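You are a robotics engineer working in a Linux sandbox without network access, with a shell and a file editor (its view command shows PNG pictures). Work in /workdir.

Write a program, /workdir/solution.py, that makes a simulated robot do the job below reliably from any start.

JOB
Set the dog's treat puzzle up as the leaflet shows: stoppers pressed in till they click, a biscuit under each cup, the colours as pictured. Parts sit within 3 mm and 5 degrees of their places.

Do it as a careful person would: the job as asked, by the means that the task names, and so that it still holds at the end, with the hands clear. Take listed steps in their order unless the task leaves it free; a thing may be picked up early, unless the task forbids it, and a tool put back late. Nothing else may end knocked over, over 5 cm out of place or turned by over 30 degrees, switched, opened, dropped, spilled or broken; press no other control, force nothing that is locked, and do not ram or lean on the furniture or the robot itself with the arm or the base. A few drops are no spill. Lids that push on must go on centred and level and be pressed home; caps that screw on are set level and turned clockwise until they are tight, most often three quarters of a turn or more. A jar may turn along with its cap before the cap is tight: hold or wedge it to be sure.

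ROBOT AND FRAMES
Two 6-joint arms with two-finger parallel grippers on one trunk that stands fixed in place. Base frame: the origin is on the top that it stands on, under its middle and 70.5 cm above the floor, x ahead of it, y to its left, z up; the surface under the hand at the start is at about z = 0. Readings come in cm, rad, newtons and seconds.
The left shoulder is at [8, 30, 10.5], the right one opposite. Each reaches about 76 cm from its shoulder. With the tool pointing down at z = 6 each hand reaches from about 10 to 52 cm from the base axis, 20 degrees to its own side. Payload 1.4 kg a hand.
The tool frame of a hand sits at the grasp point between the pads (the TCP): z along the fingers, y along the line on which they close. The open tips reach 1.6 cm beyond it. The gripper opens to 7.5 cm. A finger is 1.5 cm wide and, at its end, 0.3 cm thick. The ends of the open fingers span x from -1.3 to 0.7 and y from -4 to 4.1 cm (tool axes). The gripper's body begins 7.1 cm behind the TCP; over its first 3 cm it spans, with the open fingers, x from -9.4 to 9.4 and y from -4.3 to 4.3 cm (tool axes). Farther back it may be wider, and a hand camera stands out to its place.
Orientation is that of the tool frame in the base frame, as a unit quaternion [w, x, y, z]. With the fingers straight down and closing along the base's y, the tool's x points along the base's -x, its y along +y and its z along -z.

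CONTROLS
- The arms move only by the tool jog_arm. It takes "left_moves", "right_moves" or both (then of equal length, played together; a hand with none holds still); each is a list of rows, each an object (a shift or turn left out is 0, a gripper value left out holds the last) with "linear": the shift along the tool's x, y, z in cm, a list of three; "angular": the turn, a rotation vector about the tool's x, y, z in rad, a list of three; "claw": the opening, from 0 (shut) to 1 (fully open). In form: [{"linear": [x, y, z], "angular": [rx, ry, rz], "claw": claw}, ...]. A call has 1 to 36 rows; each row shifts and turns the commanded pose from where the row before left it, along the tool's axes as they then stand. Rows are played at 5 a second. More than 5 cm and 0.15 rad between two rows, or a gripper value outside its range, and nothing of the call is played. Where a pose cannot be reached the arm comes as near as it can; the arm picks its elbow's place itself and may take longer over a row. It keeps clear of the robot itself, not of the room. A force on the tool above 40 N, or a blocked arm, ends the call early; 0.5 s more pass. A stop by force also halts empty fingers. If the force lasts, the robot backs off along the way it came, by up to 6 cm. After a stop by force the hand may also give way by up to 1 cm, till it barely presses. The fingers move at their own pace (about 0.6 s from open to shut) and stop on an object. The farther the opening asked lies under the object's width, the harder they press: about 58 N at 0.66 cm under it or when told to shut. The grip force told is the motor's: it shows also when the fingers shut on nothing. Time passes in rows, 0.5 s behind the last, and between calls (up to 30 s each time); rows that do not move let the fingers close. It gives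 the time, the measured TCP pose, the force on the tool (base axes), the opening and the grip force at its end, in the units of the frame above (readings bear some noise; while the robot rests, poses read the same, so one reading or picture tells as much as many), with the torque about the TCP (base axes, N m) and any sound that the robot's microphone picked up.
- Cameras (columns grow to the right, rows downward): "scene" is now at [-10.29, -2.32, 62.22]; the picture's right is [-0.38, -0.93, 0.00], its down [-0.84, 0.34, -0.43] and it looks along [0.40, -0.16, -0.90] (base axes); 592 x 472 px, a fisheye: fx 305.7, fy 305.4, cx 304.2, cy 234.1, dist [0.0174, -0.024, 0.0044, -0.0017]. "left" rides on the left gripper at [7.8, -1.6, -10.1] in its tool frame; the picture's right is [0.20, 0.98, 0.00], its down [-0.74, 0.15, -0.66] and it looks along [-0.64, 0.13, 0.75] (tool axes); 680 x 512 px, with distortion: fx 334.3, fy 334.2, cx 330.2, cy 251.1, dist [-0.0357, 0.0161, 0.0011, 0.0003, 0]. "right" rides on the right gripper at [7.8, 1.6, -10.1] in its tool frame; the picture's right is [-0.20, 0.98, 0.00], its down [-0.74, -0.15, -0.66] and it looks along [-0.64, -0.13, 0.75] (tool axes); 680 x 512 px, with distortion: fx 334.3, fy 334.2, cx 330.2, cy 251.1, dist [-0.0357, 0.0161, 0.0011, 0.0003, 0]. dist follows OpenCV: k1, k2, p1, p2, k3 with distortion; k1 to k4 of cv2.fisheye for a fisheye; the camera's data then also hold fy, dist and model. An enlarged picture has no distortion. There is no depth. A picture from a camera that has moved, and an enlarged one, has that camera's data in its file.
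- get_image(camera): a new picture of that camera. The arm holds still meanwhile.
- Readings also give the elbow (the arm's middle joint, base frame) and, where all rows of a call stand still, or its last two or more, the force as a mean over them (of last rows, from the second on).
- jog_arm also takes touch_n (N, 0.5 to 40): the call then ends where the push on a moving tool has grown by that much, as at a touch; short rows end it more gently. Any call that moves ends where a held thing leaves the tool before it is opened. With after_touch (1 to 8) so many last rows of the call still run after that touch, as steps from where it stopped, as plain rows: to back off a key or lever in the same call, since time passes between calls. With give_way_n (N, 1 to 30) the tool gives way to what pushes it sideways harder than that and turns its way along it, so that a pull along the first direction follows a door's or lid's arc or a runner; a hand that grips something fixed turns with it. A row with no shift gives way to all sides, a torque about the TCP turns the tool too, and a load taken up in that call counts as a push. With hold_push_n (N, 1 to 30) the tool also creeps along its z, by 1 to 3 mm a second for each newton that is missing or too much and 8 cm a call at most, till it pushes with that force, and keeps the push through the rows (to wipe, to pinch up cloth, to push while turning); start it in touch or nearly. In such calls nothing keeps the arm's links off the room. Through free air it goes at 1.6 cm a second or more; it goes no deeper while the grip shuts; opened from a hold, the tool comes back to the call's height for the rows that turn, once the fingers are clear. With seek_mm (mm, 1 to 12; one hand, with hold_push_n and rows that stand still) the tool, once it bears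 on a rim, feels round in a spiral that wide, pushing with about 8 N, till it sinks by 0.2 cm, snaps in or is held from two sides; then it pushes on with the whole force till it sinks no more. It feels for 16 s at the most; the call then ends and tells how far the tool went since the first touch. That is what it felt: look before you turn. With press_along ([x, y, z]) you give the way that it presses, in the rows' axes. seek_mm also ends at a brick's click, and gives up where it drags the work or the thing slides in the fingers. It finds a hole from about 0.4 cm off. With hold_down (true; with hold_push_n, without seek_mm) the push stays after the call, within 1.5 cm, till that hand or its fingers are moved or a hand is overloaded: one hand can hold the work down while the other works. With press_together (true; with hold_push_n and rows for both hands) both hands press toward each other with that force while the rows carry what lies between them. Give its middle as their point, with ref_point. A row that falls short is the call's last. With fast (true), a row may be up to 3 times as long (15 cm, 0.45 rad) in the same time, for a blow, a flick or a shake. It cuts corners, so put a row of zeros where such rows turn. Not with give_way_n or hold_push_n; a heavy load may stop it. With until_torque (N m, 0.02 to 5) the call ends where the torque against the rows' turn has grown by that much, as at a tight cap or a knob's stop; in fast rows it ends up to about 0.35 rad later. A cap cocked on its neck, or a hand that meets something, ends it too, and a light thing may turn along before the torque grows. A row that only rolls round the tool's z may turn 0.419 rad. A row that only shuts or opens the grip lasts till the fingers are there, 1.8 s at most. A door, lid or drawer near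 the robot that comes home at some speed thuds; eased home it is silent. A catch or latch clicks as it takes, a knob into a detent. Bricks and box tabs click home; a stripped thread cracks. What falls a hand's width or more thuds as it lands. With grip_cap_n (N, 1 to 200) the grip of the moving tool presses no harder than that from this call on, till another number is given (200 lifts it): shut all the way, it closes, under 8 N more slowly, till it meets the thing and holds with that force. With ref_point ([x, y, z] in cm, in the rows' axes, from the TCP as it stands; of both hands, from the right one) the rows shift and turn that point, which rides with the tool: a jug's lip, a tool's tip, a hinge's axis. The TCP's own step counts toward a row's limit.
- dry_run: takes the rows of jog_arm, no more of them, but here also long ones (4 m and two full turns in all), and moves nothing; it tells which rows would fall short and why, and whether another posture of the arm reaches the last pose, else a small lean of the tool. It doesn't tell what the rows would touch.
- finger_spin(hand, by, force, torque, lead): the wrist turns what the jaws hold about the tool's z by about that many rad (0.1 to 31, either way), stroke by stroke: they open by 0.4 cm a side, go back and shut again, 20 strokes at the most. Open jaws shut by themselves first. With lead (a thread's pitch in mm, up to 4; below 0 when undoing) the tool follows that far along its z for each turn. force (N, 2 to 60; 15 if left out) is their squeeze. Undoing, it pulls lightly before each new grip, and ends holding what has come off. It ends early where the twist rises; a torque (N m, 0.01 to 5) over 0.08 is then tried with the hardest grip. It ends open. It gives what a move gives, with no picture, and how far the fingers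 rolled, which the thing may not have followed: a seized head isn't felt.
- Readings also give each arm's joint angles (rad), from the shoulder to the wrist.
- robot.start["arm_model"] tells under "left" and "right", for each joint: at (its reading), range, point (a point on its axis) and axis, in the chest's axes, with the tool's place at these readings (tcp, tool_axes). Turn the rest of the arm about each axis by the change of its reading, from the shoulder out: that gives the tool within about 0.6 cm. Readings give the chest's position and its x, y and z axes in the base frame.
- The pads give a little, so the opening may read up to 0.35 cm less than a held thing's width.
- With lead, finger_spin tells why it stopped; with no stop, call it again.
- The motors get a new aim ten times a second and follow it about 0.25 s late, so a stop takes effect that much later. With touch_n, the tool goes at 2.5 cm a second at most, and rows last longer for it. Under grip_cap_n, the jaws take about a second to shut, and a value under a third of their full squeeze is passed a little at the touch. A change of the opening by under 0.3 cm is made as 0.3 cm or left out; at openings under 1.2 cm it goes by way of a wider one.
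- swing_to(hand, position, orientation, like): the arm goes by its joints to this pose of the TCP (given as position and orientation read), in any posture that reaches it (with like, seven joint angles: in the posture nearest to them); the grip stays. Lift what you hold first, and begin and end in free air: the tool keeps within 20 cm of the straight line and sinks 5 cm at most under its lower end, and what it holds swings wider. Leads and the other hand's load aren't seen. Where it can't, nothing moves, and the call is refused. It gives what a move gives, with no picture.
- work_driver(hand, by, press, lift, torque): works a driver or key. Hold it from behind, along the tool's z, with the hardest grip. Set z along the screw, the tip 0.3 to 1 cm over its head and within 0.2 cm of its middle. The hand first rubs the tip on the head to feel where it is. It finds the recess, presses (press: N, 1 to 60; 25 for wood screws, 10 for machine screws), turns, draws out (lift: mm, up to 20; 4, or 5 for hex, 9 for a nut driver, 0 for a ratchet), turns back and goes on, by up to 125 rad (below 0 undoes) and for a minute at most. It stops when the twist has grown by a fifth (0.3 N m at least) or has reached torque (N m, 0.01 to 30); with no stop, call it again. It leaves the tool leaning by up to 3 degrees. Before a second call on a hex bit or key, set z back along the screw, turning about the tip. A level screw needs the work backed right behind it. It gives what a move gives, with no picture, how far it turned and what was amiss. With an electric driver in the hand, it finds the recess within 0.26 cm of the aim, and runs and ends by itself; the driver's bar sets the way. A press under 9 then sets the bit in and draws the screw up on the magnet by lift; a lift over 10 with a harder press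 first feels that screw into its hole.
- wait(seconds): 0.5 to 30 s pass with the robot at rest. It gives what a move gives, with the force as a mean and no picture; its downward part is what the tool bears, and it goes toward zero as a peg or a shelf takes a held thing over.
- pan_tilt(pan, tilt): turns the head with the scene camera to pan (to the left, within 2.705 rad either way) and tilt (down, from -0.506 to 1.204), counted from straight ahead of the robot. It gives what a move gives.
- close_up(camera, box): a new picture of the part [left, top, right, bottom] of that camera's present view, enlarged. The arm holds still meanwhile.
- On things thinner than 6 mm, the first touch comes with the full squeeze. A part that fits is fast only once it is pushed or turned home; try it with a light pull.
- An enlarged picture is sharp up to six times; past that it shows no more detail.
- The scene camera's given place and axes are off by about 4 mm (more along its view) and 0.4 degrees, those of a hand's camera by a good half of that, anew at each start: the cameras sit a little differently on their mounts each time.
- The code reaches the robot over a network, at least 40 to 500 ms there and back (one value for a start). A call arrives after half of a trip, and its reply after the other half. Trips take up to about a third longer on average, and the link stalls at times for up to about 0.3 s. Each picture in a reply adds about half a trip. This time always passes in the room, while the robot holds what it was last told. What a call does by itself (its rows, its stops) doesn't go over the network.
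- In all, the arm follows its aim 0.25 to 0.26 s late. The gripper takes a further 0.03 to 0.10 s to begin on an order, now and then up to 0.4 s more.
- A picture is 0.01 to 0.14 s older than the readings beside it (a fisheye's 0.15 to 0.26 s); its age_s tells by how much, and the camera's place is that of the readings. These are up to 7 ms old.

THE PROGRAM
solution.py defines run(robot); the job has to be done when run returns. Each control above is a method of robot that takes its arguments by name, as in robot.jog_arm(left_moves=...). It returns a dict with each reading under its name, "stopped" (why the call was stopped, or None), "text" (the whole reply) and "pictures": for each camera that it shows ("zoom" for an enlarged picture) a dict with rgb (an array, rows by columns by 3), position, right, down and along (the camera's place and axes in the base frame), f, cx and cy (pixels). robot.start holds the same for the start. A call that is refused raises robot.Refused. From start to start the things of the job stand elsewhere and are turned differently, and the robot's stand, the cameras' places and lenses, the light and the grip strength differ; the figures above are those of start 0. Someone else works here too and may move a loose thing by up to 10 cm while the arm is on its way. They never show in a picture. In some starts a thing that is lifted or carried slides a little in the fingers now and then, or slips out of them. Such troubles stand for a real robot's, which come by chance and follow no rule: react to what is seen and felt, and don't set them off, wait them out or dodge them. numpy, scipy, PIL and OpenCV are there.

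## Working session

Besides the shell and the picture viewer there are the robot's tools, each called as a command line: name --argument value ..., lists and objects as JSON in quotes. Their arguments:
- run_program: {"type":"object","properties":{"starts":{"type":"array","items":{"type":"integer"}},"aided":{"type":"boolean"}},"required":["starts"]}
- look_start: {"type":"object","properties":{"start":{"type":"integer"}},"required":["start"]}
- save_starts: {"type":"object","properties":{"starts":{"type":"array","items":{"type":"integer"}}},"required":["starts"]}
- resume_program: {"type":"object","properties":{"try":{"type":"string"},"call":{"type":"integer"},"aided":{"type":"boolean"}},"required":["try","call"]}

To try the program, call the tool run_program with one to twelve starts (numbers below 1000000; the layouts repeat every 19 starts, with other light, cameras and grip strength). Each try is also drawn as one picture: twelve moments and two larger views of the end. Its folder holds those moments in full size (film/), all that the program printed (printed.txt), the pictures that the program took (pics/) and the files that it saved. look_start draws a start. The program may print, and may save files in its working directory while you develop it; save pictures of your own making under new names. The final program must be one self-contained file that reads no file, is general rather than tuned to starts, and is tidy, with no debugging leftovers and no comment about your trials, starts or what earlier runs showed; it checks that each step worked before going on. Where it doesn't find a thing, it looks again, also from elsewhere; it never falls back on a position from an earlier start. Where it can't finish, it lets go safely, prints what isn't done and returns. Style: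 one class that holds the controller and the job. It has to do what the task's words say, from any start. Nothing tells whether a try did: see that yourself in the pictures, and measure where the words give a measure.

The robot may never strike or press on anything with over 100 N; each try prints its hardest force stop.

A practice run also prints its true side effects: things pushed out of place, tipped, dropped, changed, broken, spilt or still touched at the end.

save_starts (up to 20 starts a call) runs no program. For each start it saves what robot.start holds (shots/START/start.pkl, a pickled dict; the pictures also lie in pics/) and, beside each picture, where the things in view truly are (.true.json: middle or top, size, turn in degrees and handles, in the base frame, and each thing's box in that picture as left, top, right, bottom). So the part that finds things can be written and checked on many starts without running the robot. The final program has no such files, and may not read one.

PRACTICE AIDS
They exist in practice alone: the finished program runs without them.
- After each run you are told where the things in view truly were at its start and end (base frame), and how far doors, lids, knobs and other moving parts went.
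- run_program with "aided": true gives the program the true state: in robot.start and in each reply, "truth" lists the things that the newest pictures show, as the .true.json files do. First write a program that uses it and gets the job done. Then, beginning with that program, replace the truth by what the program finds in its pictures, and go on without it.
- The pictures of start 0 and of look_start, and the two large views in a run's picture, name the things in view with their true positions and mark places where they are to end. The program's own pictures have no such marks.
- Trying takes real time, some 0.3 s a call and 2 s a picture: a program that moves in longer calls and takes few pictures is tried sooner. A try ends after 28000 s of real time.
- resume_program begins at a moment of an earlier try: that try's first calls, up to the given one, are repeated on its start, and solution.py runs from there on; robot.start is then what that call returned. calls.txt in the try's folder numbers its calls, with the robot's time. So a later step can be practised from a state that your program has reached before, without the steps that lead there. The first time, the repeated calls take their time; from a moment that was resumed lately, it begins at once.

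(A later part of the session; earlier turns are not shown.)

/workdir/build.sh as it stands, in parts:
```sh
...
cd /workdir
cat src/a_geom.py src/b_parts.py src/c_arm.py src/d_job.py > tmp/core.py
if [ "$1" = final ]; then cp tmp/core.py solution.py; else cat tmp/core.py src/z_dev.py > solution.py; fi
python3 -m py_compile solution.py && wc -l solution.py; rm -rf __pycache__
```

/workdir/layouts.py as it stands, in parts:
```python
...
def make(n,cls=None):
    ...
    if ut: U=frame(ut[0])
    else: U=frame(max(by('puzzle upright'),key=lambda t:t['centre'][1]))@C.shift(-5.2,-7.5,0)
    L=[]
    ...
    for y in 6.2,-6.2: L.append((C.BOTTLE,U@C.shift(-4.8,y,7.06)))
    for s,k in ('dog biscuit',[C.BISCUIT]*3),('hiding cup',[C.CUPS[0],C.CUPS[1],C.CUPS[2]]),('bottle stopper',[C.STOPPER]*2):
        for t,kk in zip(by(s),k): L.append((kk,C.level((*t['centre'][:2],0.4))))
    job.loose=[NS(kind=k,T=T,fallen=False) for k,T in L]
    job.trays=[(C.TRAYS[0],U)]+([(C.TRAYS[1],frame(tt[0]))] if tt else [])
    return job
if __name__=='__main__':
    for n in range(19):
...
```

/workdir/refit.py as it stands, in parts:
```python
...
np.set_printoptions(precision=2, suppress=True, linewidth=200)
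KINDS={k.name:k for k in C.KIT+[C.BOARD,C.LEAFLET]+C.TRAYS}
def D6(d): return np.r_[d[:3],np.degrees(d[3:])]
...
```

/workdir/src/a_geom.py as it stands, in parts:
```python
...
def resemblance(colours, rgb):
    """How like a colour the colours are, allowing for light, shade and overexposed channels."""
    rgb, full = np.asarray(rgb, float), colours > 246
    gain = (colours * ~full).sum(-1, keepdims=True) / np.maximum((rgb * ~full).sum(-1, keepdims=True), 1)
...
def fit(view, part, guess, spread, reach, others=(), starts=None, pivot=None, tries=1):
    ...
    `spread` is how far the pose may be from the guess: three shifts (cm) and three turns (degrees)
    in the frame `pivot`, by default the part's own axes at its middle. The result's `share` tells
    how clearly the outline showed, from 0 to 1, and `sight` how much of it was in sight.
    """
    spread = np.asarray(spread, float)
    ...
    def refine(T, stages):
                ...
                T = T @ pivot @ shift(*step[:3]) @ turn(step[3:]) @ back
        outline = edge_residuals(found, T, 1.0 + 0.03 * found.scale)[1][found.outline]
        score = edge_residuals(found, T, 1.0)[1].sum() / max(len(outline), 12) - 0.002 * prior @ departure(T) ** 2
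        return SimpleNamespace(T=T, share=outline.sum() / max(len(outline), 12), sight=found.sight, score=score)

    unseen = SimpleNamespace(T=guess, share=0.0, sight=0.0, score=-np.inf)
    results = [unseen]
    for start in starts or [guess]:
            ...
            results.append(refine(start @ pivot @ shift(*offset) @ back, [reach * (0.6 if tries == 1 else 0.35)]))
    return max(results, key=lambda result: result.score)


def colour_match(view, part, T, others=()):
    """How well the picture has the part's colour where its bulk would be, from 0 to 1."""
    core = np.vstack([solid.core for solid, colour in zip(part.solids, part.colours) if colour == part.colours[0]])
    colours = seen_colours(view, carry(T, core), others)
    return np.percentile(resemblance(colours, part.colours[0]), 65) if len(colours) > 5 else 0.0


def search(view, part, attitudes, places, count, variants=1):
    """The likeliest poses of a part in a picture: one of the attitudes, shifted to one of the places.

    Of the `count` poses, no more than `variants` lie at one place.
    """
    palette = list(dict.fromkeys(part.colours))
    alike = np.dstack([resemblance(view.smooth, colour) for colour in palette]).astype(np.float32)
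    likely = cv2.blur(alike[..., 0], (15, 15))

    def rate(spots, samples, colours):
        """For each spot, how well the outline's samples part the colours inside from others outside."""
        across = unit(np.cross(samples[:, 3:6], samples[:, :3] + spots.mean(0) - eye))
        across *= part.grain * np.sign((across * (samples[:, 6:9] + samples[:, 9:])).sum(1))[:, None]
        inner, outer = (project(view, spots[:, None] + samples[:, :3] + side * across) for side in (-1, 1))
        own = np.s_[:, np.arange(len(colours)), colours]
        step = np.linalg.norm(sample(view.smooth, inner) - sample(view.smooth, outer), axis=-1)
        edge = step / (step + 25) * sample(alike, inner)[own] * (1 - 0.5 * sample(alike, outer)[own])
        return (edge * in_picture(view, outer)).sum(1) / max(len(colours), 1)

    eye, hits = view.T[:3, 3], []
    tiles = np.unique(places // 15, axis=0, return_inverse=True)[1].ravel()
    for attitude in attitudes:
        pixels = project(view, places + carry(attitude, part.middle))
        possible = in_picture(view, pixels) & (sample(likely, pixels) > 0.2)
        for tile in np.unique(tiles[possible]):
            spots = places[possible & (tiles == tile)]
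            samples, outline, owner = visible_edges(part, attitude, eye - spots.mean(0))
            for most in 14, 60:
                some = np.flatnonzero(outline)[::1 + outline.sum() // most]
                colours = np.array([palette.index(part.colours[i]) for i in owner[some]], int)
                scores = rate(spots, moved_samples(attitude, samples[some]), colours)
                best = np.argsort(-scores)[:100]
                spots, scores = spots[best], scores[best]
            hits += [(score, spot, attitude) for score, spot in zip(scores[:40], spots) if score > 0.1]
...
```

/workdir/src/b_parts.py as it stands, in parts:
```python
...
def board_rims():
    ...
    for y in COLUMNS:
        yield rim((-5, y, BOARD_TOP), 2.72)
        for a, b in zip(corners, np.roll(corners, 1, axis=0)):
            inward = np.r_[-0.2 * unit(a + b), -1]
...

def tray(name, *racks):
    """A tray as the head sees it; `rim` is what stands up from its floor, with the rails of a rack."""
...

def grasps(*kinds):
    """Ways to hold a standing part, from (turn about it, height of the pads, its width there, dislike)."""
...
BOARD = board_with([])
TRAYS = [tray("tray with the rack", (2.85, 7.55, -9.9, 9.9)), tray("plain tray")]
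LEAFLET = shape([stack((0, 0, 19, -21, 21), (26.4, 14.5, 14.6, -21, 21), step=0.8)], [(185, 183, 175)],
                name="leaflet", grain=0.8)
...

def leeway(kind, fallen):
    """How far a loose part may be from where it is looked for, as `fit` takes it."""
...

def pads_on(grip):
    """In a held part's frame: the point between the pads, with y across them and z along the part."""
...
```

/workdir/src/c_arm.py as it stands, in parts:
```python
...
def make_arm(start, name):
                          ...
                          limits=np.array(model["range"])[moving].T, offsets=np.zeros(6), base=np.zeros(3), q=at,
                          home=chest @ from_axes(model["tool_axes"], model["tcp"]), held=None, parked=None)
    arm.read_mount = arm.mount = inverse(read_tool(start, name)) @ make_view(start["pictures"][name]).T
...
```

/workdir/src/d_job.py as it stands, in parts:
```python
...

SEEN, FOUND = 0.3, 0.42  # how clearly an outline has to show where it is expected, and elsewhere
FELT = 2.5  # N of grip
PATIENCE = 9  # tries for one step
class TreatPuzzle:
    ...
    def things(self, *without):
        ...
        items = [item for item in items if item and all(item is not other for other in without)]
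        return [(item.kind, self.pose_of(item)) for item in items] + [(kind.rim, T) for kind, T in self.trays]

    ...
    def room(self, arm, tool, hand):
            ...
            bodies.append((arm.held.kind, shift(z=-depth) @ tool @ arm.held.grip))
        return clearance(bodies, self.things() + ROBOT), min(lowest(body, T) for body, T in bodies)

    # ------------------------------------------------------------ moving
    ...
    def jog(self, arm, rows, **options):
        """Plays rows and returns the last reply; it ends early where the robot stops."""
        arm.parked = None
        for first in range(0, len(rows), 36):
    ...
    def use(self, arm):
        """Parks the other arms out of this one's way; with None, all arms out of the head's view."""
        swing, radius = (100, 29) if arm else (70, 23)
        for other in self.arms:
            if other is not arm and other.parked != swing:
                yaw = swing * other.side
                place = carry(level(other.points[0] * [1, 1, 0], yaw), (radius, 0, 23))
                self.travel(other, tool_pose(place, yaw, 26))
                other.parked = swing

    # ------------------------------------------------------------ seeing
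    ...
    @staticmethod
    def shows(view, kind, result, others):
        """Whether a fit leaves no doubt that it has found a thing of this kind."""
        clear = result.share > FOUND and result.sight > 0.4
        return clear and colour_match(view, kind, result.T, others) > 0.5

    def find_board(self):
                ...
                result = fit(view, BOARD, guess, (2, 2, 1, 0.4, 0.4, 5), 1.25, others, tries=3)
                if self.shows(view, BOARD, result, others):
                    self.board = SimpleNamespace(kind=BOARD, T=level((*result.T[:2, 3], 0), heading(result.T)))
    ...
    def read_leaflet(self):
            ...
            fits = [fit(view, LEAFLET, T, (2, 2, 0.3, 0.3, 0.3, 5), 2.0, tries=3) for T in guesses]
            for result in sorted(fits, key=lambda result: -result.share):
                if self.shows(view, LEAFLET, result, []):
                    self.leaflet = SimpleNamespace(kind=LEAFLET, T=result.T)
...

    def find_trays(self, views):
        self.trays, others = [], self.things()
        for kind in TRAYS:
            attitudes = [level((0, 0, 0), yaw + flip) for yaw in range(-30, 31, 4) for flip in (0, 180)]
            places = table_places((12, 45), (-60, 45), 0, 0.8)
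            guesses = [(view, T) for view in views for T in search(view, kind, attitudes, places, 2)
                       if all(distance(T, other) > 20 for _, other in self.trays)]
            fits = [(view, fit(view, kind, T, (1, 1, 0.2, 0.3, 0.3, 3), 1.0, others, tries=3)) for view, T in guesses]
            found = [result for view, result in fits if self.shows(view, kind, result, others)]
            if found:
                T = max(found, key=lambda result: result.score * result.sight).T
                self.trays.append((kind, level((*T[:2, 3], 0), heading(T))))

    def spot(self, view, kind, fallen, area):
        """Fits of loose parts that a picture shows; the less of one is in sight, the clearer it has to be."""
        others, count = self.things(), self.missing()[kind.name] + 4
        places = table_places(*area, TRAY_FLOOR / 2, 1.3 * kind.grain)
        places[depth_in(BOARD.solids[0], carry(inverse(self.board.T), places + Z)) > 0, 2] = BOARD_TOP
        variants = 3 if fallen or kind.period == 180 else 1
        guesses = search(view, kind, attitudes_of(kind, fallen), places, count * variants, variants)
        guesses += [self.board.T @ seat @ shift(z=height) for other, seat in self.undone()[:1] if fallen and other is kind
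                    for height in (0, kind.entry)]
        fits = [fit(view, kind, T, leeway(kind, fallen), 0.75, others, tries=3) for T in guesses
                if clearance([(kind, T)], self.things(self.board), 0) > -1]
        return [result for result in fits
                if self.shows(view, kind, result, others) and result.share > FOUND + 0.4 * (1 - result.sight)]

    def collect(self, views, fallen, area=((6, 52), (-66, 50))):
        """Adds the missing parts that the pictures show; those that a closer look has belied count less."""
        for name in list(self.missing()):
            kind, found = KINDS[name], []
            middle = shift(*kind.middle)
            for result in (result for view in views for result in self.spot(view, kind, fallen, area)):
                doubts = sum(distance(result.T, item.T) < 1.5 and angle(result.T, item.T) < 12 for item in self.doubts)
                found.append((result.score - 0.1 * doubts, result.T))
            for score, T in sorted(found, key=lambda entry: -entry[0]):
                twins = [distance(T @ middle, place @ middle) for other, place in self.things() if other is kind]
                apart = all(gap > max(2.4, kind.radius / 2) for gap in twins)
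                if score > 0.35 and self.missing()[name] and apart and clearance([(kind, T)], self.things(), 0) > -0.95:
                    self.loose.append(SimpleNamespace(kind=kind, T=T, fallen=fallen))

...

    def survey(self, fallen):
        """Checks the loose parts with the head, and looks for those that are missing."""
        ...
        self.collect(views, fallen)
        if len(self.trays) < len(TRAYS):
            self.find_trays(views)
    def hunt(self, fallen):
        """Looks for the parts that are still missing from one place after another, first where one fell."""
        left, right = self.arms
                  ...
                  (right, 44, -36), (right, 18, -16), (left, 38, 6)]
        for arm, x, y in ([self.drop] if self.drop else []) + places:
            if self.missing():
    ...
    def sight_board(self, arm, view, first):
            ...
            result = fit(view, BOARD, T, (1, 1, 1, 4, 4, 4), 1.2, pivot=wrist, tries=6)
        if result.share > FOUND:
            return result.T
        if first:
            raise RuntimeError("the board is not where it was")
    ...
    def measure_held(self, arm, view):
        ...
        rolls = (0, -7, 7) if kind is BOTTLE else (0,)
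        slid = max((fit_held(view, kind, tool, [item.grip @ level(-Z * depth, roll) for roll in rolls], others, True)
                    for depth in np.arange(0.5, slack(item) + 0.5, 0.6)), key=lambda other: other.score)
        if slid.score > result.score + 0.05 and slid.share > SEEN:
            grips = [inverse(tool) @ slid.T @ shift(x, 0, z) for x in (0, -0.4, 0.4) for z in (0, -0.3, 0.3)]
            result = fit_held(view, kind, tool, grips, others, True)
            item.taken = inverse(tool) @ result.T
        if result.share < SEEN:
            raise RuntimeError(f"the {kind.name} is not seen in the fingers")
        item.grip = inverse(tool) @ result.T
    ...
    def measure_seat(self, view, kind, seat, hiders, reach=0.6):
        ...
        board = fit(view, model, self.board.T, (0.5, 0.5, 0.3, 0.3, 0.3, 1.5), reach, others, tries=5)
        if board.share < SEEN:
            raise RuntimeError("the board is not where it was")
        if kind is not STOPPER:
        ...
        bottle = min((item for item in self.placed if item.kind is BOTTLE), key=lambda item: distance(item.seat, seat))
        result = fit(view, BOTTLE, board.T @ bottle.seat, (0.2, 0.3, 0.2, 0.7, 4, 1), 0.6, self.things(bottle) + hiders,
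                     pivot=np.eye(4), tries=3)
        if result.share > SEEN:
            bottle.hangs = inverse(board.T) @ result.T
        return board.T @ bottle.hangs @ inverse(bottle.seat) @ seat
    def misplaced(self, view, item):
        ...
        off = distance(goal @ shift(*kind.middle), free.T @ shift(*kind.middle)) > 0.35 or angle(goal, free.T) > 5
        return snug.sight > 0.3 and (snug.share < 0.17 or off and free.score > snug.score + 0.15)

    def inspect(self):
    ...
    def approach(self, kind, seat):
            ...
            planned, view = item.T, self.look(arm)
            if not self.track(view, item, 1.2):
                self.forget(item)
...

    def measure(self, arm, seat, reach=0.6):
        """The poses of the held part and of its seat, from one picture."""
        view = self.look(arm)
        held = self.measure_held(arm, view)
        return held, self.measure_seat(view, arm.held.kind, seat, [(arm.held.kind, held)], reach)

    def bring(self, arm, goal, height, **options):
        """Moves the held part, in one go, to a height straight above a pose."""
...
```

View /workdir/tmp/a.png

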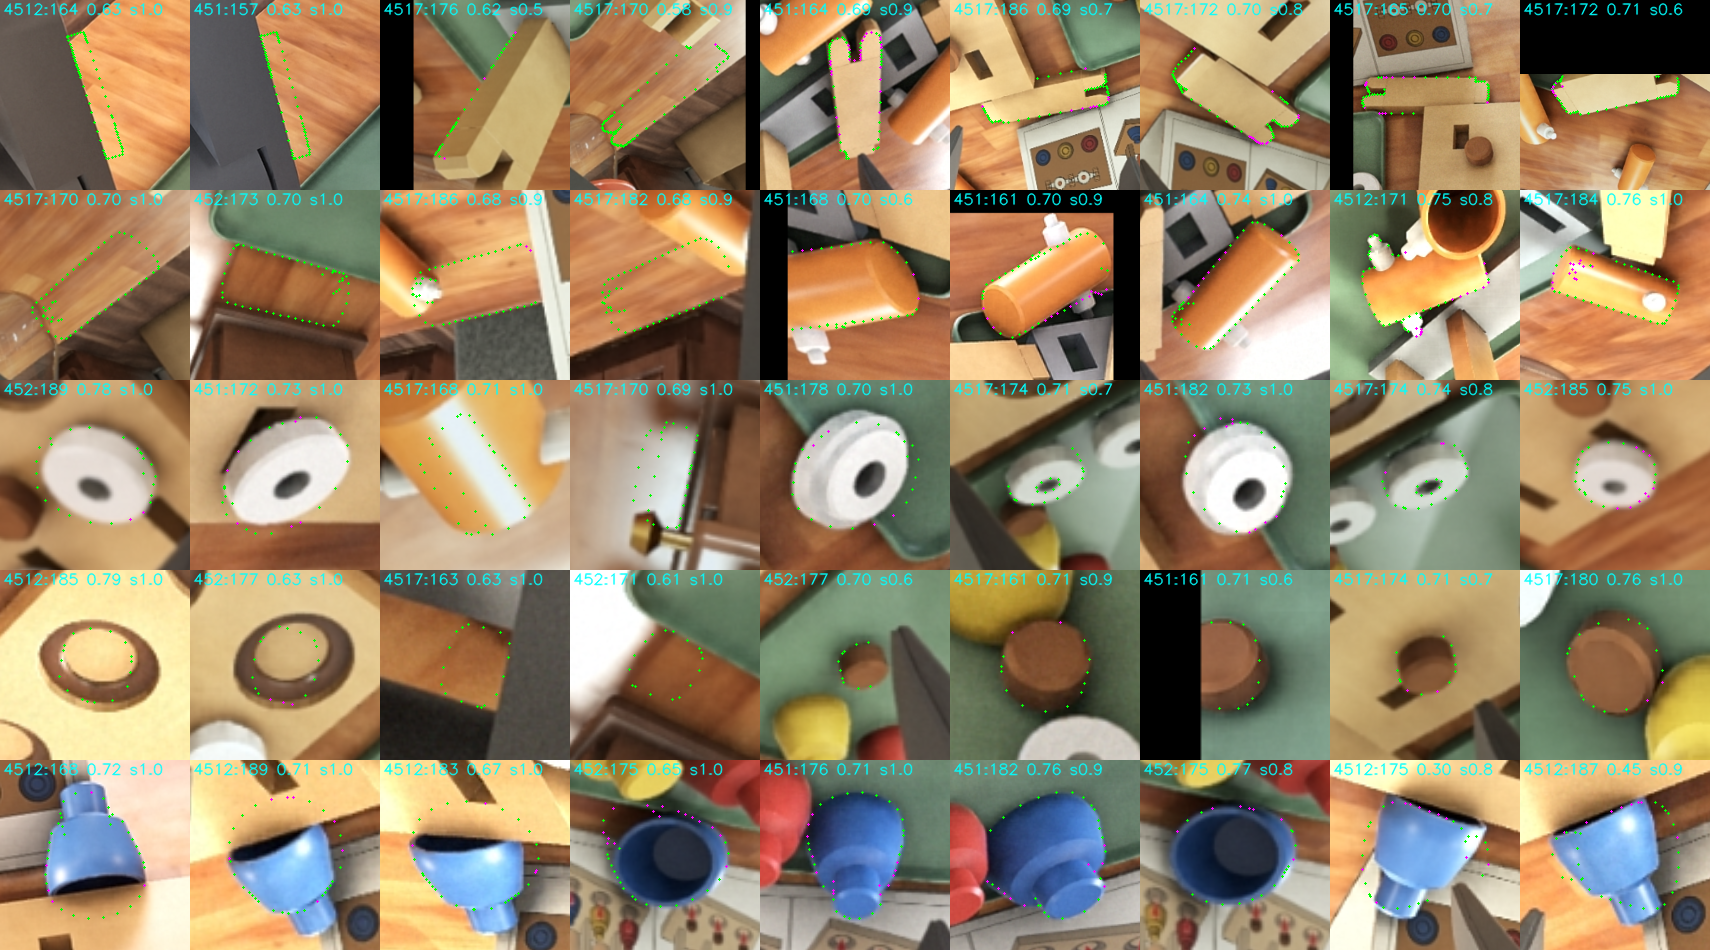

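```bash
cd /workdir && python3 - <<'E'
from ed import *
cut('src/a_geom.py','def colour_match(','def search(','''def colour_match(view, part, T, others=()):
    """How well the picture has each of the part's colours where it should be, from 0 to 1."""
    matches = []
    for colour in set(part.colours):
        core = np.vstack([solid.core for solid, own in zip(part.solids, part.colours) if own == colour])
        colours = seen_colours(view, carry(T, core), others)
        if len(colours) > 5:
            matches.append(np.percentile(resemblance(colours, colour), 70))
    return min(matches, default=0.0)


def along_edges(view, pixels, things, width):
    """Which pixels lie on the edges of the things."""
    drawing = np.zeros(view.size[::-1], np.uint8)
    for thing, T in things:
        samples = moved_samples(T, visible_edges(thing, T, view.T[:3, 3])[0])
        lines = np.stack([project(view, samples[:, :3] + half * samples[:, 3:6]) for half in (-0.3, 0.3)], 1)
        lines = lines[in_picture(view, lines, -30).all(1)]
        cv2.polylines(drawing, list(lines.round().astype(np.int32)), False, 1, max(3, int(width)))
    return sample(drawing, pixels) > 0


def clarity(view, part, T, others=(), doubt=0.0):
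    """The share of a part's outline at which the picture has an edge, however faint, that runs the same way.

    What is hidden or lies on the edges of other things cannot be checked; `doubt` of it counts as missing.
    """
    found = edge_candidates(view, part, T, others, 0.1)
    if found is None:
        return 0.0
    pixels, across = found.pixels[found.outline], found.across[found.outline, None]
    along = across[..., ::-1] * [1, -1]

    def change(at, step, aside):
        pairs = [sample(view.smooth, at + step + k * aside) - sample(view.smooth, at - step + k * aside)
                 for k in (-1, 0, 1)]
        return np.linalg.norm(np.mean(pairs, axis=0), axis=-1)

    near = pixels[:, None] + np.linspace(-1, 1, 5)[:, None] * (1 + 0.03 * found.scale) * across
    steps, ripples = change(near, across, 2 * along), change(near, 2 * along, across) / 2
    edges = np.take_along_axis(steps ** 2 / (steps ** 2 + 3 * ripples ** 2 + 25), steps.argmax(1)[:, None], 1)
    checked = ~along_edges(view, pixels, others, 0.5 * found.scale)
    return edges[checked].sum() / max(12, checked.sum() + doubt * (len(pixels) / found.sight - checked.sum()))


''')
E
./build.sh; cat > tmp/t11.py <<'E'
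import os; os.environ['OMP_NUM_THREADS']='1'; os.environ['OPENBLAS_NUM_THREADS']='1'
import sys,re; sys.path.insert(0,'/workdir')
from scene import *
from collections import defaultdict
D=defaultdict(list)
for name in sys.argv[2:]:
    R=Run(name); rep={n:r for n,_,_,r in pickle.load(open(R.dir+'/replies.pkl','rb'))}; last={}
    for f in R.fits:
        n=f['views'][0][0]; head='zoom' in R.files[n]
        if f['part'] in('board','leaflet'):
            key=(f['part'],'head' if head else 'hand',f['nsolids']>1)
            if (n,key) not in last or f['share']>last[n,key]['share']: last[n,key]=f
        elif f['part'] in KINDS and f['pivot'] is not None and not head and 'tray' not in f['part']:
            last[n,(f['part'].split()[-1],'held' if f['starts'] else 'hangs',0)]=f
    for (n,key),f in last.items():
        v,o=R.setup(f); k=KINDS[f['part']]
        if f['nsolids']>1 and key[0]=='board':
            k=C.board_with([NS(kind=C.UPRIGHT,seat=s) for s in C.MORTISES[:(f['nsolids']-1)//4]])
        wrong=C.clarity(v,k,C.shift(0.7,0.7,0)@f['T'],o)
        D[key].append((C.clarity(v,k,f['T'],o),f['share'],wrong,C.colour_match(v,k,f['T'],o),name[1:3]+name[9:]+':%d'%n))
pickle.dump(dict(D),open(sys.argv[1],'wb'))
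E
python3 tmp/t11.py tmp/d1.pkl 042_start10 043_start6 043_start13 043_start14 044_start12 & python3 tmp/t11.py tmp/d2.pkl 043_start15 043_start16 043_start17 043_start8 044_start17; wait; python3 - <<'E'
import pickle,numpy as np
A,B=[pickle.load(open(f'/workdir/tmp/d{i}.pkl','rb')) for i in (1,2)]
for k in sorted(set(A)|set(B)):
    L=sorted(A.get(k,[])+B.get(k,[])); a=np.array([l[:4] for l in L])
    print(k,len(L),'cl',np.percentile(a[:,0],[5,50]).round(2),'wrong',np.percentile(a[:,2],[50,100]).round(2),'col %.2f'%a[:,3].min(),' '.join('%s %.2f/%.2f'%(l[4],l[0],l[1]) for l in L[:5]))
E
```

```text
1843 solution.py
('biscuit', 'hangs', 0) 17 cl [0.66 0.78] wrong [0.29 0.5 ] col 0.82 436:280 0.64/0.39 436:304 0.66/0.47 4317:331 0.69/0.55 4210:238 0.73/0.49 4315:277 0.74/0.51
('biscuit', 'held', 0) 88 cl [0.75 0.87] wrong [0.3  0.51] col 0.72 436:272 0.71/0.50 4314:249 0.72/0.47 4317:292 0.72/0.50 4316:272 0.74/0.50 4412:471 0.74/0.52
('board', 'hand', False) 90 cl [0.92 0.96] wrong [0.32 0.6 ] col 0.00 4417:295 0.00/0.00 4412:28 0.85/0.62 436:28 0.87/0.58 4315:28 0.92/0.65 438:28 0.92/0.66
('board', 'hand', True) 349 cl [0.88 0.93] wrong [0.4  0.59] col 0.00 4417:378 0.75/0.69 4412:216 0.85/0.48 4412:471 0.86/0.46 4317:292 0.86/0.43 4315:122 0.86/0.47
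('board', 'head', False) 63 cl [0.97 0.97] wrong [0.44 0.55] col 0.60 4417:710 0.96/0.51 4412:85 0.97/0.72 4417:67 0.97/0.66 4412:34 0.97/0.71 4412:60 0.97/0.71
('board', 'head', True) 14 cl [0.91 0.93] wrong [0.32 0.37] col 0.80 4417:712 0.89/0.48 4417:398 0.92/0.54 4412:350 0.93/0.52 4412:250 0.93/0.52 4412:265 0.93/0.51
('bottle', 'hangs', 0) 76 cl [0.9  0.96] wrong [0.52 0.77] col 0.00 4315:174 0.33/0.43 4313:252 0.41/0.40 4417:495 0.50/0.29 4313:200 0.89/0.32 4314:175 0.90/0.49
('bottle', 'held', 0) 95 cl [0.86 0.93] wrong [0.42 0.64] col 0.00 4412:339 0.80/0.41 4315:165 0.81/0.52 4412:298 0.81/0.37 4412:295 0.84/0.36 4315:163 0.84/0.52
('cup', 'hangs', 0) 15 cl [0.88 0.93] wrong [0.24 0.31] col 0.79 4314:354 0.87/0.51 436:368 0.88/0.48 436:325 0.90/0.55 4210:305 0.91/0.52 4316:331 0.91/0.52
('cup', 'held', 0) 79 cl [0.87 0.93] wrong [0.27 0.45] col 0.76 4417:622 0.85/0.54 436:337 0.87/0.52 4316:291 0.87/0.47 4316:295 0.87/0.51 4417:626 0.87/0.59
('leaflet', 'head', False) 10 cl [0.98 0.99] wrong [0.82 0.85] col 0.75 4412:8 0.98/0.73 436:8 0.98/0.76 4417:8 0.98/0.76 4317:8 0.98/0.76 438:8 0.99/0.76
('stopper', 'hangs', 0) 13 cl [0.56 0.93] wrong [0.38 0.53] col 0.93 4316:205 0.54/0.68 4313:252 0.58/0.72 4210:161 0.69/0.66 4314:228 0.79/0.60 4314:202 0.79/0.62
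('stopper', 'held', 0) 76 cl [0.84 0.9 ] wrong [0.36 0.49] col 0.78 4315:219 0.83/0.47 4315:217 0.83/0.49 4314:187 0.83/0.48 4210:150 0.84/0.51 436:189 0.84/0.45
('upright', 'hangs', 0) 24 cl [0.77 0.86] wrong [0.18 0.29] col 0.51 436:102 0.76/0.47 4317:70 0.76/0.43 438:79 0.82/0.38 436:57 0.82/0.47 4317:112 0.83/0.40
('upright', 'held', 0) 124 cl [0.83 0.91] wrong [0.15 0.3 ] col 0.52 4316:71 0.76/0.48 4317:58 0.79/0.50 4417:295 0.80/0.47 436:68 0.81/0.39 436:92 0.81/0.42
```

```bash
cd /workdir && python3 - <<'E'
from ed import *
sub('src/a_geom.py',
('''    in the frame `pivot`, by default the part's own axes at its middle. The result's `share` tells
    how clearly the outline showed, from 0 to 1, and `sight` how much of it was in sight.
''','''    in the frame `pivot`, by default the part's own axes at its middle. The result's `score` ranks it
    among others, and `sight` tells how much of the outline was in sight.
'''),
('''        outline = edge_residuals(found, T, 1.0 + 0.03 * found.scale)[1][found.outline]
        score = edge_residuals(found, T, 1.0)[1].sum() / max(len(outline), 12) - 0.002 * prior @ departure(T) ** 2
        return SimpleNamespace(T=T, share=outline.sum() / max(len(outline), 12), sight=found.sight, score=score)

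    unseen = SimpleNamespace(T=guess, share=0.0, sight=0.0, score=-np.inf)
''','''        support = edge_residuals(found, T, 1.0)[1].sum() / max(found.outline.sum(), 12)
        return SimpleNamespace(T=T, sight=found.sight, score=support - 0.002 * prior @ departure(T) ** 2)

    unseen = SimpleNamespace(T=guess, sight=0.0, score=-np.inf)
'''),
('''    return max(results, key=lambda result: result.score)
''','''    return best_of(results)


def best_of(fits):
    return max(fits, key=lambda result: result.score)
'''),
('colours > 246','colours > 235'))
cut('src/b_parts.py','def leeway(','def pads_on(','''def fit_loose(view, kind, T, others, fallen, reach, rounds=0):
    """Fits a loose part; in each further round also from turns in which it would look much the same."""
    spin = 8 if kind.period == 180 else 0.1
    spread = (0.7, 0.7, 0.7, 8, 8, spin) if fallen else (1, 1, 0.25, 0.6, 0.6, spin)
    turns = [Z * degrees for degrees in (-35, -15, 15, 35) if kind.period == 180]
    turns += [axis * degrees for axis in (X, Y) for degrees in (-20, 20, 180) if fallen]
    best = fit(view, kind, T, spread, reach, others, tries=5 if reach > 0.75 else 3)
    for _ in range(rounds):
        starts = [best.T @ turn_about(kind.middle, vector * DEG) for vector in turns]
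        fits = [fit(view, kind, start, spread, 0.75, others, tries=2) for start in starts]
        fits = [result for result in fits if result.score > best.score + 0.02 and lowest(kind, result.T) > -0.8]
        if not fits:
            break
        best = best_of(fits)
    return best


''')
sub('src/b_parts.py',
('''        yield rim((-5, y, BOARD_TOP), 2.72)
''','''        yield rim((-5, y, BOARD_TOP), 2.72)
'''))
cut('src/b_parts.py','def tray(','def grasps(','''def tray_rim(*rails):
    """What stands up from a tray's floor: its walls, and the rails of a rack."""
    sides = [stack((0, *side), (1.2, *side), step=0.6) for side in ((10.3, 11, -14, 14), (-10, 10, 14.3, 15))]
    return shape([moved(turn(Z * yaw * DEG), side) for side in sides for yaw in (0, 180)]
                 + [stack((TRAY_FLOOR, *rail), (2, *rail), step=0.4) for rail in rails])


''')
sub('src/b_parts.py',
('''TRAYS = [tray("tray with the rack", (2.85, 7.55, -9.9, 9.9)), tray("plain tray")]
''','''TRAY = shape([stack((0, -10.3, 10.3, -14.3, 14.3), (1.2, -11, 11, -15, 15), step=0.5)], [(100, 125, 95)],
             name="tray", grain=0.5)
RIM, RIM_WITH_RACK = tray_rim(), tray_rim((2.85, 3.55, -9.9, 9.9), (6.85, 7.55, -9.9, 9.9))
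'''))
sub('src/d_job.py',
('''SEEN, FOUND = 0.3, 0.42  # how clearly an outline has to show where it is expected, and elsewhere
''','''SEEN, FOUND = 0.62, 0.66  # the clarity asked of a thing where it is expected, and elsewhere
'''),
(' + [(kind.rim, T) for kind, T in self.trays]',' + self.trays'),
('''        return clearance(bodies, self.things() + ROBOT), min(lowest(body, T) for body, T in bodies)
''','''        obstacles = self.things() + ROBOT + ([] if arm.held else BOUNDS)
        return clearance(bodies, obstacles), min(lowest(body, T) for body, T in bodies)
'''),
('''        swing, radius = (100, 29) if arm else (70, 23)
        for other in self.arms:
            if other is not arm and other.parked != swing:
                yaw = swing * other.side
                place = carry(level(other.points[0] * [1, 1, 0], yaw), (radius, 0, 23))
                self.travel(other, tool_pose(place, yaw, 26))
                other.parked = swing
''','''        for other in self.arms:
            if other is not arm and not other.parked:
                yaw = 105 * other.side
                self.travel(other, tool_pose(carry(level(other.points[0] * [1, 1, 0], yaw), (42, 0, 27)), yaw, 34))
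                other.parked = True
'''),
('arm.parked = None','arm.parked = False'),
('''    def shows(view, kind, result, others):
        """Whether a fit leaves no doubt that it has found a thing of this kind."""
        clear = result.share > FOUND and result.sight > 0.4
        return clear and colour_match(view, kind, result.T, others) > 0.5
''','''    def shows(view, kind, T, others):
        """Whether a picture leaves little doubt that a thing of this kind is at a pose."""
        return clarity(view, kind, T, others, doubt=0.3) > FOUND and colour_match(view, kind, T, others) > 0.35
'''),
('self.shows(view, BOARD, result, others)','self.shows(view, BOARD, result.T, others)'),
('key=lambda result: -result.share','key=lambda result: -result.score'),
('self.shows(view, LEAFLET, result, [])','self.shows(view, LEAFLET, result.T, [])'),
('''        if result.share > FOUND:
            return result.T
''','''        if clarity(view, BOARD, result.T) > FOUND:
            return result.T
'''),
('''        slid = max((fit_held(view, kind, tool, [item.grip @ level(-Z * depth, roll) for roll in rolls], others, True)
                    for depth in np.arange(0.5, slack(item) + 0.5, 0.6)), key=lambda other: other.score)
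        if slid.score > result.score + 0.05 and slid.share > SEEN:
''','''        slid = best_of(fit_held(view, kind, tool, [item.grip @ level(-Z * depth, roll) for roll in rolls], others, True)
                       for depth in np.arange(0.5, slack(item) + 0.5, 0.6))
        if slid.score > result.score + 0.05 and clarity(view, kind, slid.T) > SEEN:
'''),
('''        if result.share < SEEN:
''','''        if clarity(view, kind, result.T, others) < SEEN:
'''),
('''        if board.share < SEEN:
''','''        if clarity(view, model, board.T, others) < SEEN:
'''),
('''        result = fit(view, BOTTLE, board.T @ bottle.seat, (0.2, 0.3, 0.2, 0.7, 4, 1), 0.6, self.things(bottle) + hiders,
                     pivot=np.eye(4), tries=3)
        if result.share > SEEN:
''','''        others, spread = self.things(bottle) + hiders, (0.2, 0.3, 0.2, 0.7, 4, 1)
        result = fit(view, BOTTLE, board.T @ bottle.seat, spread, 0.6, others, pivot=np.eye(4), tries=3)
        if clarity(view, BOTTLE, result.T, others) > SEEN:
'''),
('''        return snug.sight > 0.3 and (snug.share < 0.17 or off and free.score > snug.score + 0.15)
''','''        absent = clarity(view, kind, snug.T, [other for other in others if other[0] is not BOARD]) < 0.45
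        return snug.sight > 0.3 and (absent or off and free.score > snug.score + 0.15)
'''),
('''        _, goal = self.measure(arm, seat, 1.2)
''','''        view = self.look(arm)
        held = self.measure_held(arm, view)
        if in_sight(view, carry(self.board.T, BOARD.points), [(kind, held)]).mean() > 0.15:
            goal = self.measure_seat(view, kind, seat, [(kind, held)], 1.2)
'''),
('''    def measure(self, arm, seat, reach=0.6):
        """The poses of the held part and of its seat, from one picture."""
        view = self.look(arm)
        held = self.measure_held(arm, view)
        return held, self.measure_seat(view, arm.held.kind, seat, [(arm.held.kind, held)], reach)
''','''    def measure(self, arm, seat):
        """The poses of the held part and of its seat, from one picture."""
        view = self.look(arm)
        held = self.measure_held(arm, view)
        return held, self.measure_seat(view, arm.held.kind, seat, [(arm.held.kind, held)])
'''),
('''        self.clear_hands()
        self.inspect()
        self.survey(True)
''','''        self.clear_hands()
        if self.drop and self.missing():
            self.collect([self.look_at(*self.drop)], True)
        self.inspect()
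        self.survey(True)
'''),
('''"""Looks for the parts that are still missing from one place after another, first where one fell."""''','''"""Looks with the hands' cameras, from one place after another, for the parts that are still missing."""'''),
('in ([self.drop] if self.drop else []) + places:','in places:'),
('if len(self.trays) < len(TRAYS):','if len(self.trays) < 2:'),
("if not self.track(view, item, 1.2):","if not self.track(view, item, 1.2, rounds=3):"),
)
cut('src/d_job.py','    def find_trays(','    def survey(','''    def find_trays(self, views):
        """Finds the trays; the one in which the uprights stand has a rack on their side."""
        self.trays, others, found = [], self.things(), []
        attitudes = [level((0, 0, 0), yaw) for yaw in range(-30, 31, 4)]
        for view in views:
            for guess in search(view, TRAY, attitudes, table_places((12, 45), (-60, 45), 0, 0.8), 3):
                T = fit(view, TRAY, guess, (1, 1, 0.2, 0.3, 0.3, 3), 1.0, others, tries=3).T
                found.append((clarity(view, TRAY, T, others, doubt=0.3), level((*T[:2, 3], 0), heading(T))))
        for clear, T in sorted(found, key=lambda entry: -entry[0]):
            if clear > FOUND and all(distance(T, other) > 20 for _, other in self.trays):
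                uprights = [(inverse(T) @ item.T)[:2, 3] for item in self.loose if item.kind is UPRIGHT]
                sides = [np.sign(x) for x, y in uprights if abs(x) < 11 and abs(y) < 15]
                self.trays.append((RIM_WITH_RACK if sides else RIM, T @ turn(Z * np.pi * (sum(sides) < 0))))

    def has_room(self, kind, T):
        """Whether a part could be at a pose without taking another one's place."""
        middle, things = shift(*kind.middle), self.things()
        gaps = [distance(T @ middle, place @ middle) for other, place in things if other is kind]
        return min(gaps, default=99) > max(2.4, kind.radius / 2) and clearance([(kind, T)], things, 0) > -0.95

    def spot(self, view, kind, fallen, area):
        """The poses at which a picture shows loose parts of a kind that are not yet known."""
        others, count = self.things(), self.missing()[kind.name]
        places = table_places(*area, TRAY_FLOOR / 2, 1.3 * kind.grain)
        places[depth_in(BOARD.solids[0], carry(inverse(self.board.T), places + Z)) > 0, 2] = BOARD_TOP
        variants = 3 if fallen or kind.period == 180 else 1
        guesses = search(view, kind, attitudes_of(kind, fallen), places, (count + 5) * variants, variants)
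        guesses += [self.board.T @ seat @ shift(z=height) for other, seat in self.undone()[:1] if fallen and other is kind
                    for height in (0, kind.entry)]
        poses = [fit_loose(view, kind, T, others, fallen, 0.75).T for T in guesses
                 if clearance([(kind, T)], self.things(self.board), 0) > -1]
        ranked = sorted(((clarity(view, kind, T, others, doubt=0.3), T) for T in poses), key=lambda entry: -entry[0])
        poses = [fit_loose(view, kind, T, others, fallen, 0.5, rounds=3).T for clear, T in ranked[:count + 2] if clear > 0.5]
        return [T for T in poses if self.shows(view, kind, T, others)]

    def collect(self, views, fallen, area=((6, 52), (-66, 50))):
        """Adds the missing parts that the pictures show; those that a closer look has belied count less."""
        for name in list(self.missing()):
            kind, found = KINDS[name], []
            for view in views:
                for T in self.spot(view, kind, fallen, area):
                    doubts = sum(distance(T, item.T) < 1.5 and angle(T, item.T) < 12 for item in self.doubts)
                    found.append((clarity(view, kind, T, self.things(), doubt=0.3) - 0.08 * doubts, T))
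            for clear, T in sorted(found, key=lambda entry: -entry[0]):
                if clear > FOUND and self.missing()[name] and self.has_room(kind, T):
                    self.loose.append(SimpleNamespace(kind=kind, T=T, fallen=fallen))

    def track(self, view, item, reach, rounds=0):
        """Measures a loose part again and tells whether it is still there."""
        others = self.things(item)
        result = fit_loose(view, item.kind, item.T, others, item.fallen, reach, rounds)
        if result.sight < 0.4 or clarity(view, item.kind, result.T, others) < SEEN:
            return False
        item.T = result.T
        return True

''')
sub('src/c_arm.py',('parked=None','parked=False'))
sub('src/z_dev.py',
('''        if r.share > 0.3 or pivot is not None or tries == 5: log("  fit", name, "share %.2f sight %.2f" % (r.share, r.sight),''','''        r.share = clarity(view, part, r.T, others)
        if r.share > 0.6 or pivot is not None or tries == 5: log("  fit", name, "clear %.2f score %.2f sight %.2f" % (r.share, r.score, r.sight),'''),
('(TRAYS[i], T)','((RIM_WITH_RACK, RIM)[i], T)'),('0 if k is TRAYS[0] else 1','0 if k is RIM_WITH_RACK else 1'),
('''def measure(self, arm, seat, reach=0.6):
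        held, goal = super().measure(arm, seat, reach)''','''def measure(self, arm, seat):
        held, goal = super().measure(arm, seat)'''),
('[(T[:2, 3], round(heading(T))) for k, T in self.trays])\n\n    def put','[(k is RIM, T[:2, 3], round(heading(T))) for k, T in self.trays])\n\n    def put'))
sub('layouts.py',('C.TRAYS[0]','C.RIM_WITH_RACK'),('C.TRAYS[1]','C.RIM'))
sub('refit.py',('+C.TRAYS}','+[C.TRAY]}'))
sub('show.py',('s>.42','s>.62'))
E
./build.sh; cat > tmp/t12.py <<'E'
"""collect on the scatter runs' end views, drawn"""
import os; os.environ['OMP_NUM_THREADS']='1'; os.environ['OPENBLAS_NUM_THREADS']='1'
import sys,time; sys.path.insert(0,'/workdir')
from scene import *
import cv2; cv2.setNumThreads(1)
NAMES={'upright':'puzzle upright','bottle':'treat bottle','stopper':'bottle stopper','biscuit':'dog biscuit'}
def outline(v,kind,T,others=(),size=190):
    s,o,_=C.visible_edges(kind,T,v.T[:3,3]); p=C.carry(T,s[:,:3]); k=C.in_sight(v,p,others); px=C.project(v,p); c=(px.min(0)+px.max(0))/2; h=max(30,0.7*np.ptp(px,axis=0).max()); z=size/(2*h)
    M=np.array([[z,0,size/2-z*c[0]],[0,z,size/2-z*c[1]]]); im=cv2.warpAffine(v.rgb,M,(size,size),flags=cv2.INTER_AREA)
    for q,oo in list(zip((px@M[:,:2].T+M[:,2])[k],o[k]))[::2]: cv2.circle(im,tuple(np.round(q).astype(int).tolist()),1,(0,255,0) if oo else (0,90,255),-1)
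    return im
def scatter(name):
    R=Run(name); rep=pickle.load(open(R.dir+'/replies.pkl','rb')); j=job_at(R,999); views=[n for n in R.pics if n>j.call]; true=[]
    for n,_,_,r in rep:
        for t in r.get('truth',[]) if n in views else []:
            if not any(t['name']==o[0] and np.linalg.norm(np.array(t['centre'])-o[1])<0.5 for o in true): true.append((t['name'],np.array(t['centre'])))
    D=j.board.T@C.inverse(make(int(name.split('start')[1])).board.T); true=[(k,C.carry(D,c)) for k,c in true]
    j.loose=[i for i in j.loose if any(np.linalg.norm(C.carry(i.T,i.kind.middle)-c)<1.3 and k==NAMES.get(i.kind.name,'hiding cup') for k,c in true)]
    return R,j,views,true
if __name__=='__main__':
  out=[]
  for name in sys.argv[2:]:
    R,j,views,true=scatter(name); V=[view_at(R,n) for n in views]; t=time.time()
    for group in [V[:3]]+[[v] for v in V[3:]]:
        if not j.missing(): break
        k=len(j.loose); j.collect(group,True)
        for i in j.loose[k:]:
            o=j.things(i); v=max(group,key=lambda v:C.clarity(v,i.kind,i.T,o,.3)); m=C.carry(i.T,i.kind.middle)
            d=min([np.linalg.norm(m-c) for kk,c in true if kk==NAMES.get(i.kind.name,'hiding cup')]+[99])
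            out.append((outline(v,i.kind,i.T,o),'%s:%d %.2f d%.1f'%(name[9:],views[[x is v for x in V].index(True)],C.clarity(v,i.kind,i.T,o,.3),d)))
    print(name,'missing',dict(j.missing()),'%.0f s'%(time.time()-t),flush=True); pickle.dump(j.loose and [(i.kind.name,i.T,i.fallen) for i in j.loose],open(f'/workdir/tmp/loose_{name}.pkl','wb'))
  pickle.dump(out,open(sys.argv[1],'wb'))
E
cat > tmp/mont.py <<'E'
import sys,pickle; sys.path.insert(0,'/workdir')
from view import montage
L=[x for f in sys.argv[1:] for x in pickle.load(open(f,'rb'))]; montage([a for a,b in L],9,'/workdir/tmp/a.png',190,[b for a,b in L])
E
python3 tmp/t12.py tmp/d1.pkl 045_start12 045_start17 & python3 tmp/t12.py tmp/d2.pkl 045_start1 045_start2; wait; python3 tmp/mont.py tmp/d1.pkl tmp/d2.pkl
```

```text
1864 solution.py
045_start1 missing {} 173 s
045_start12 missing {} 204 s
045_start17 missing {'blue cup': 1} 138 s
045_start2 missing {'bottle': 1} 248 s
```

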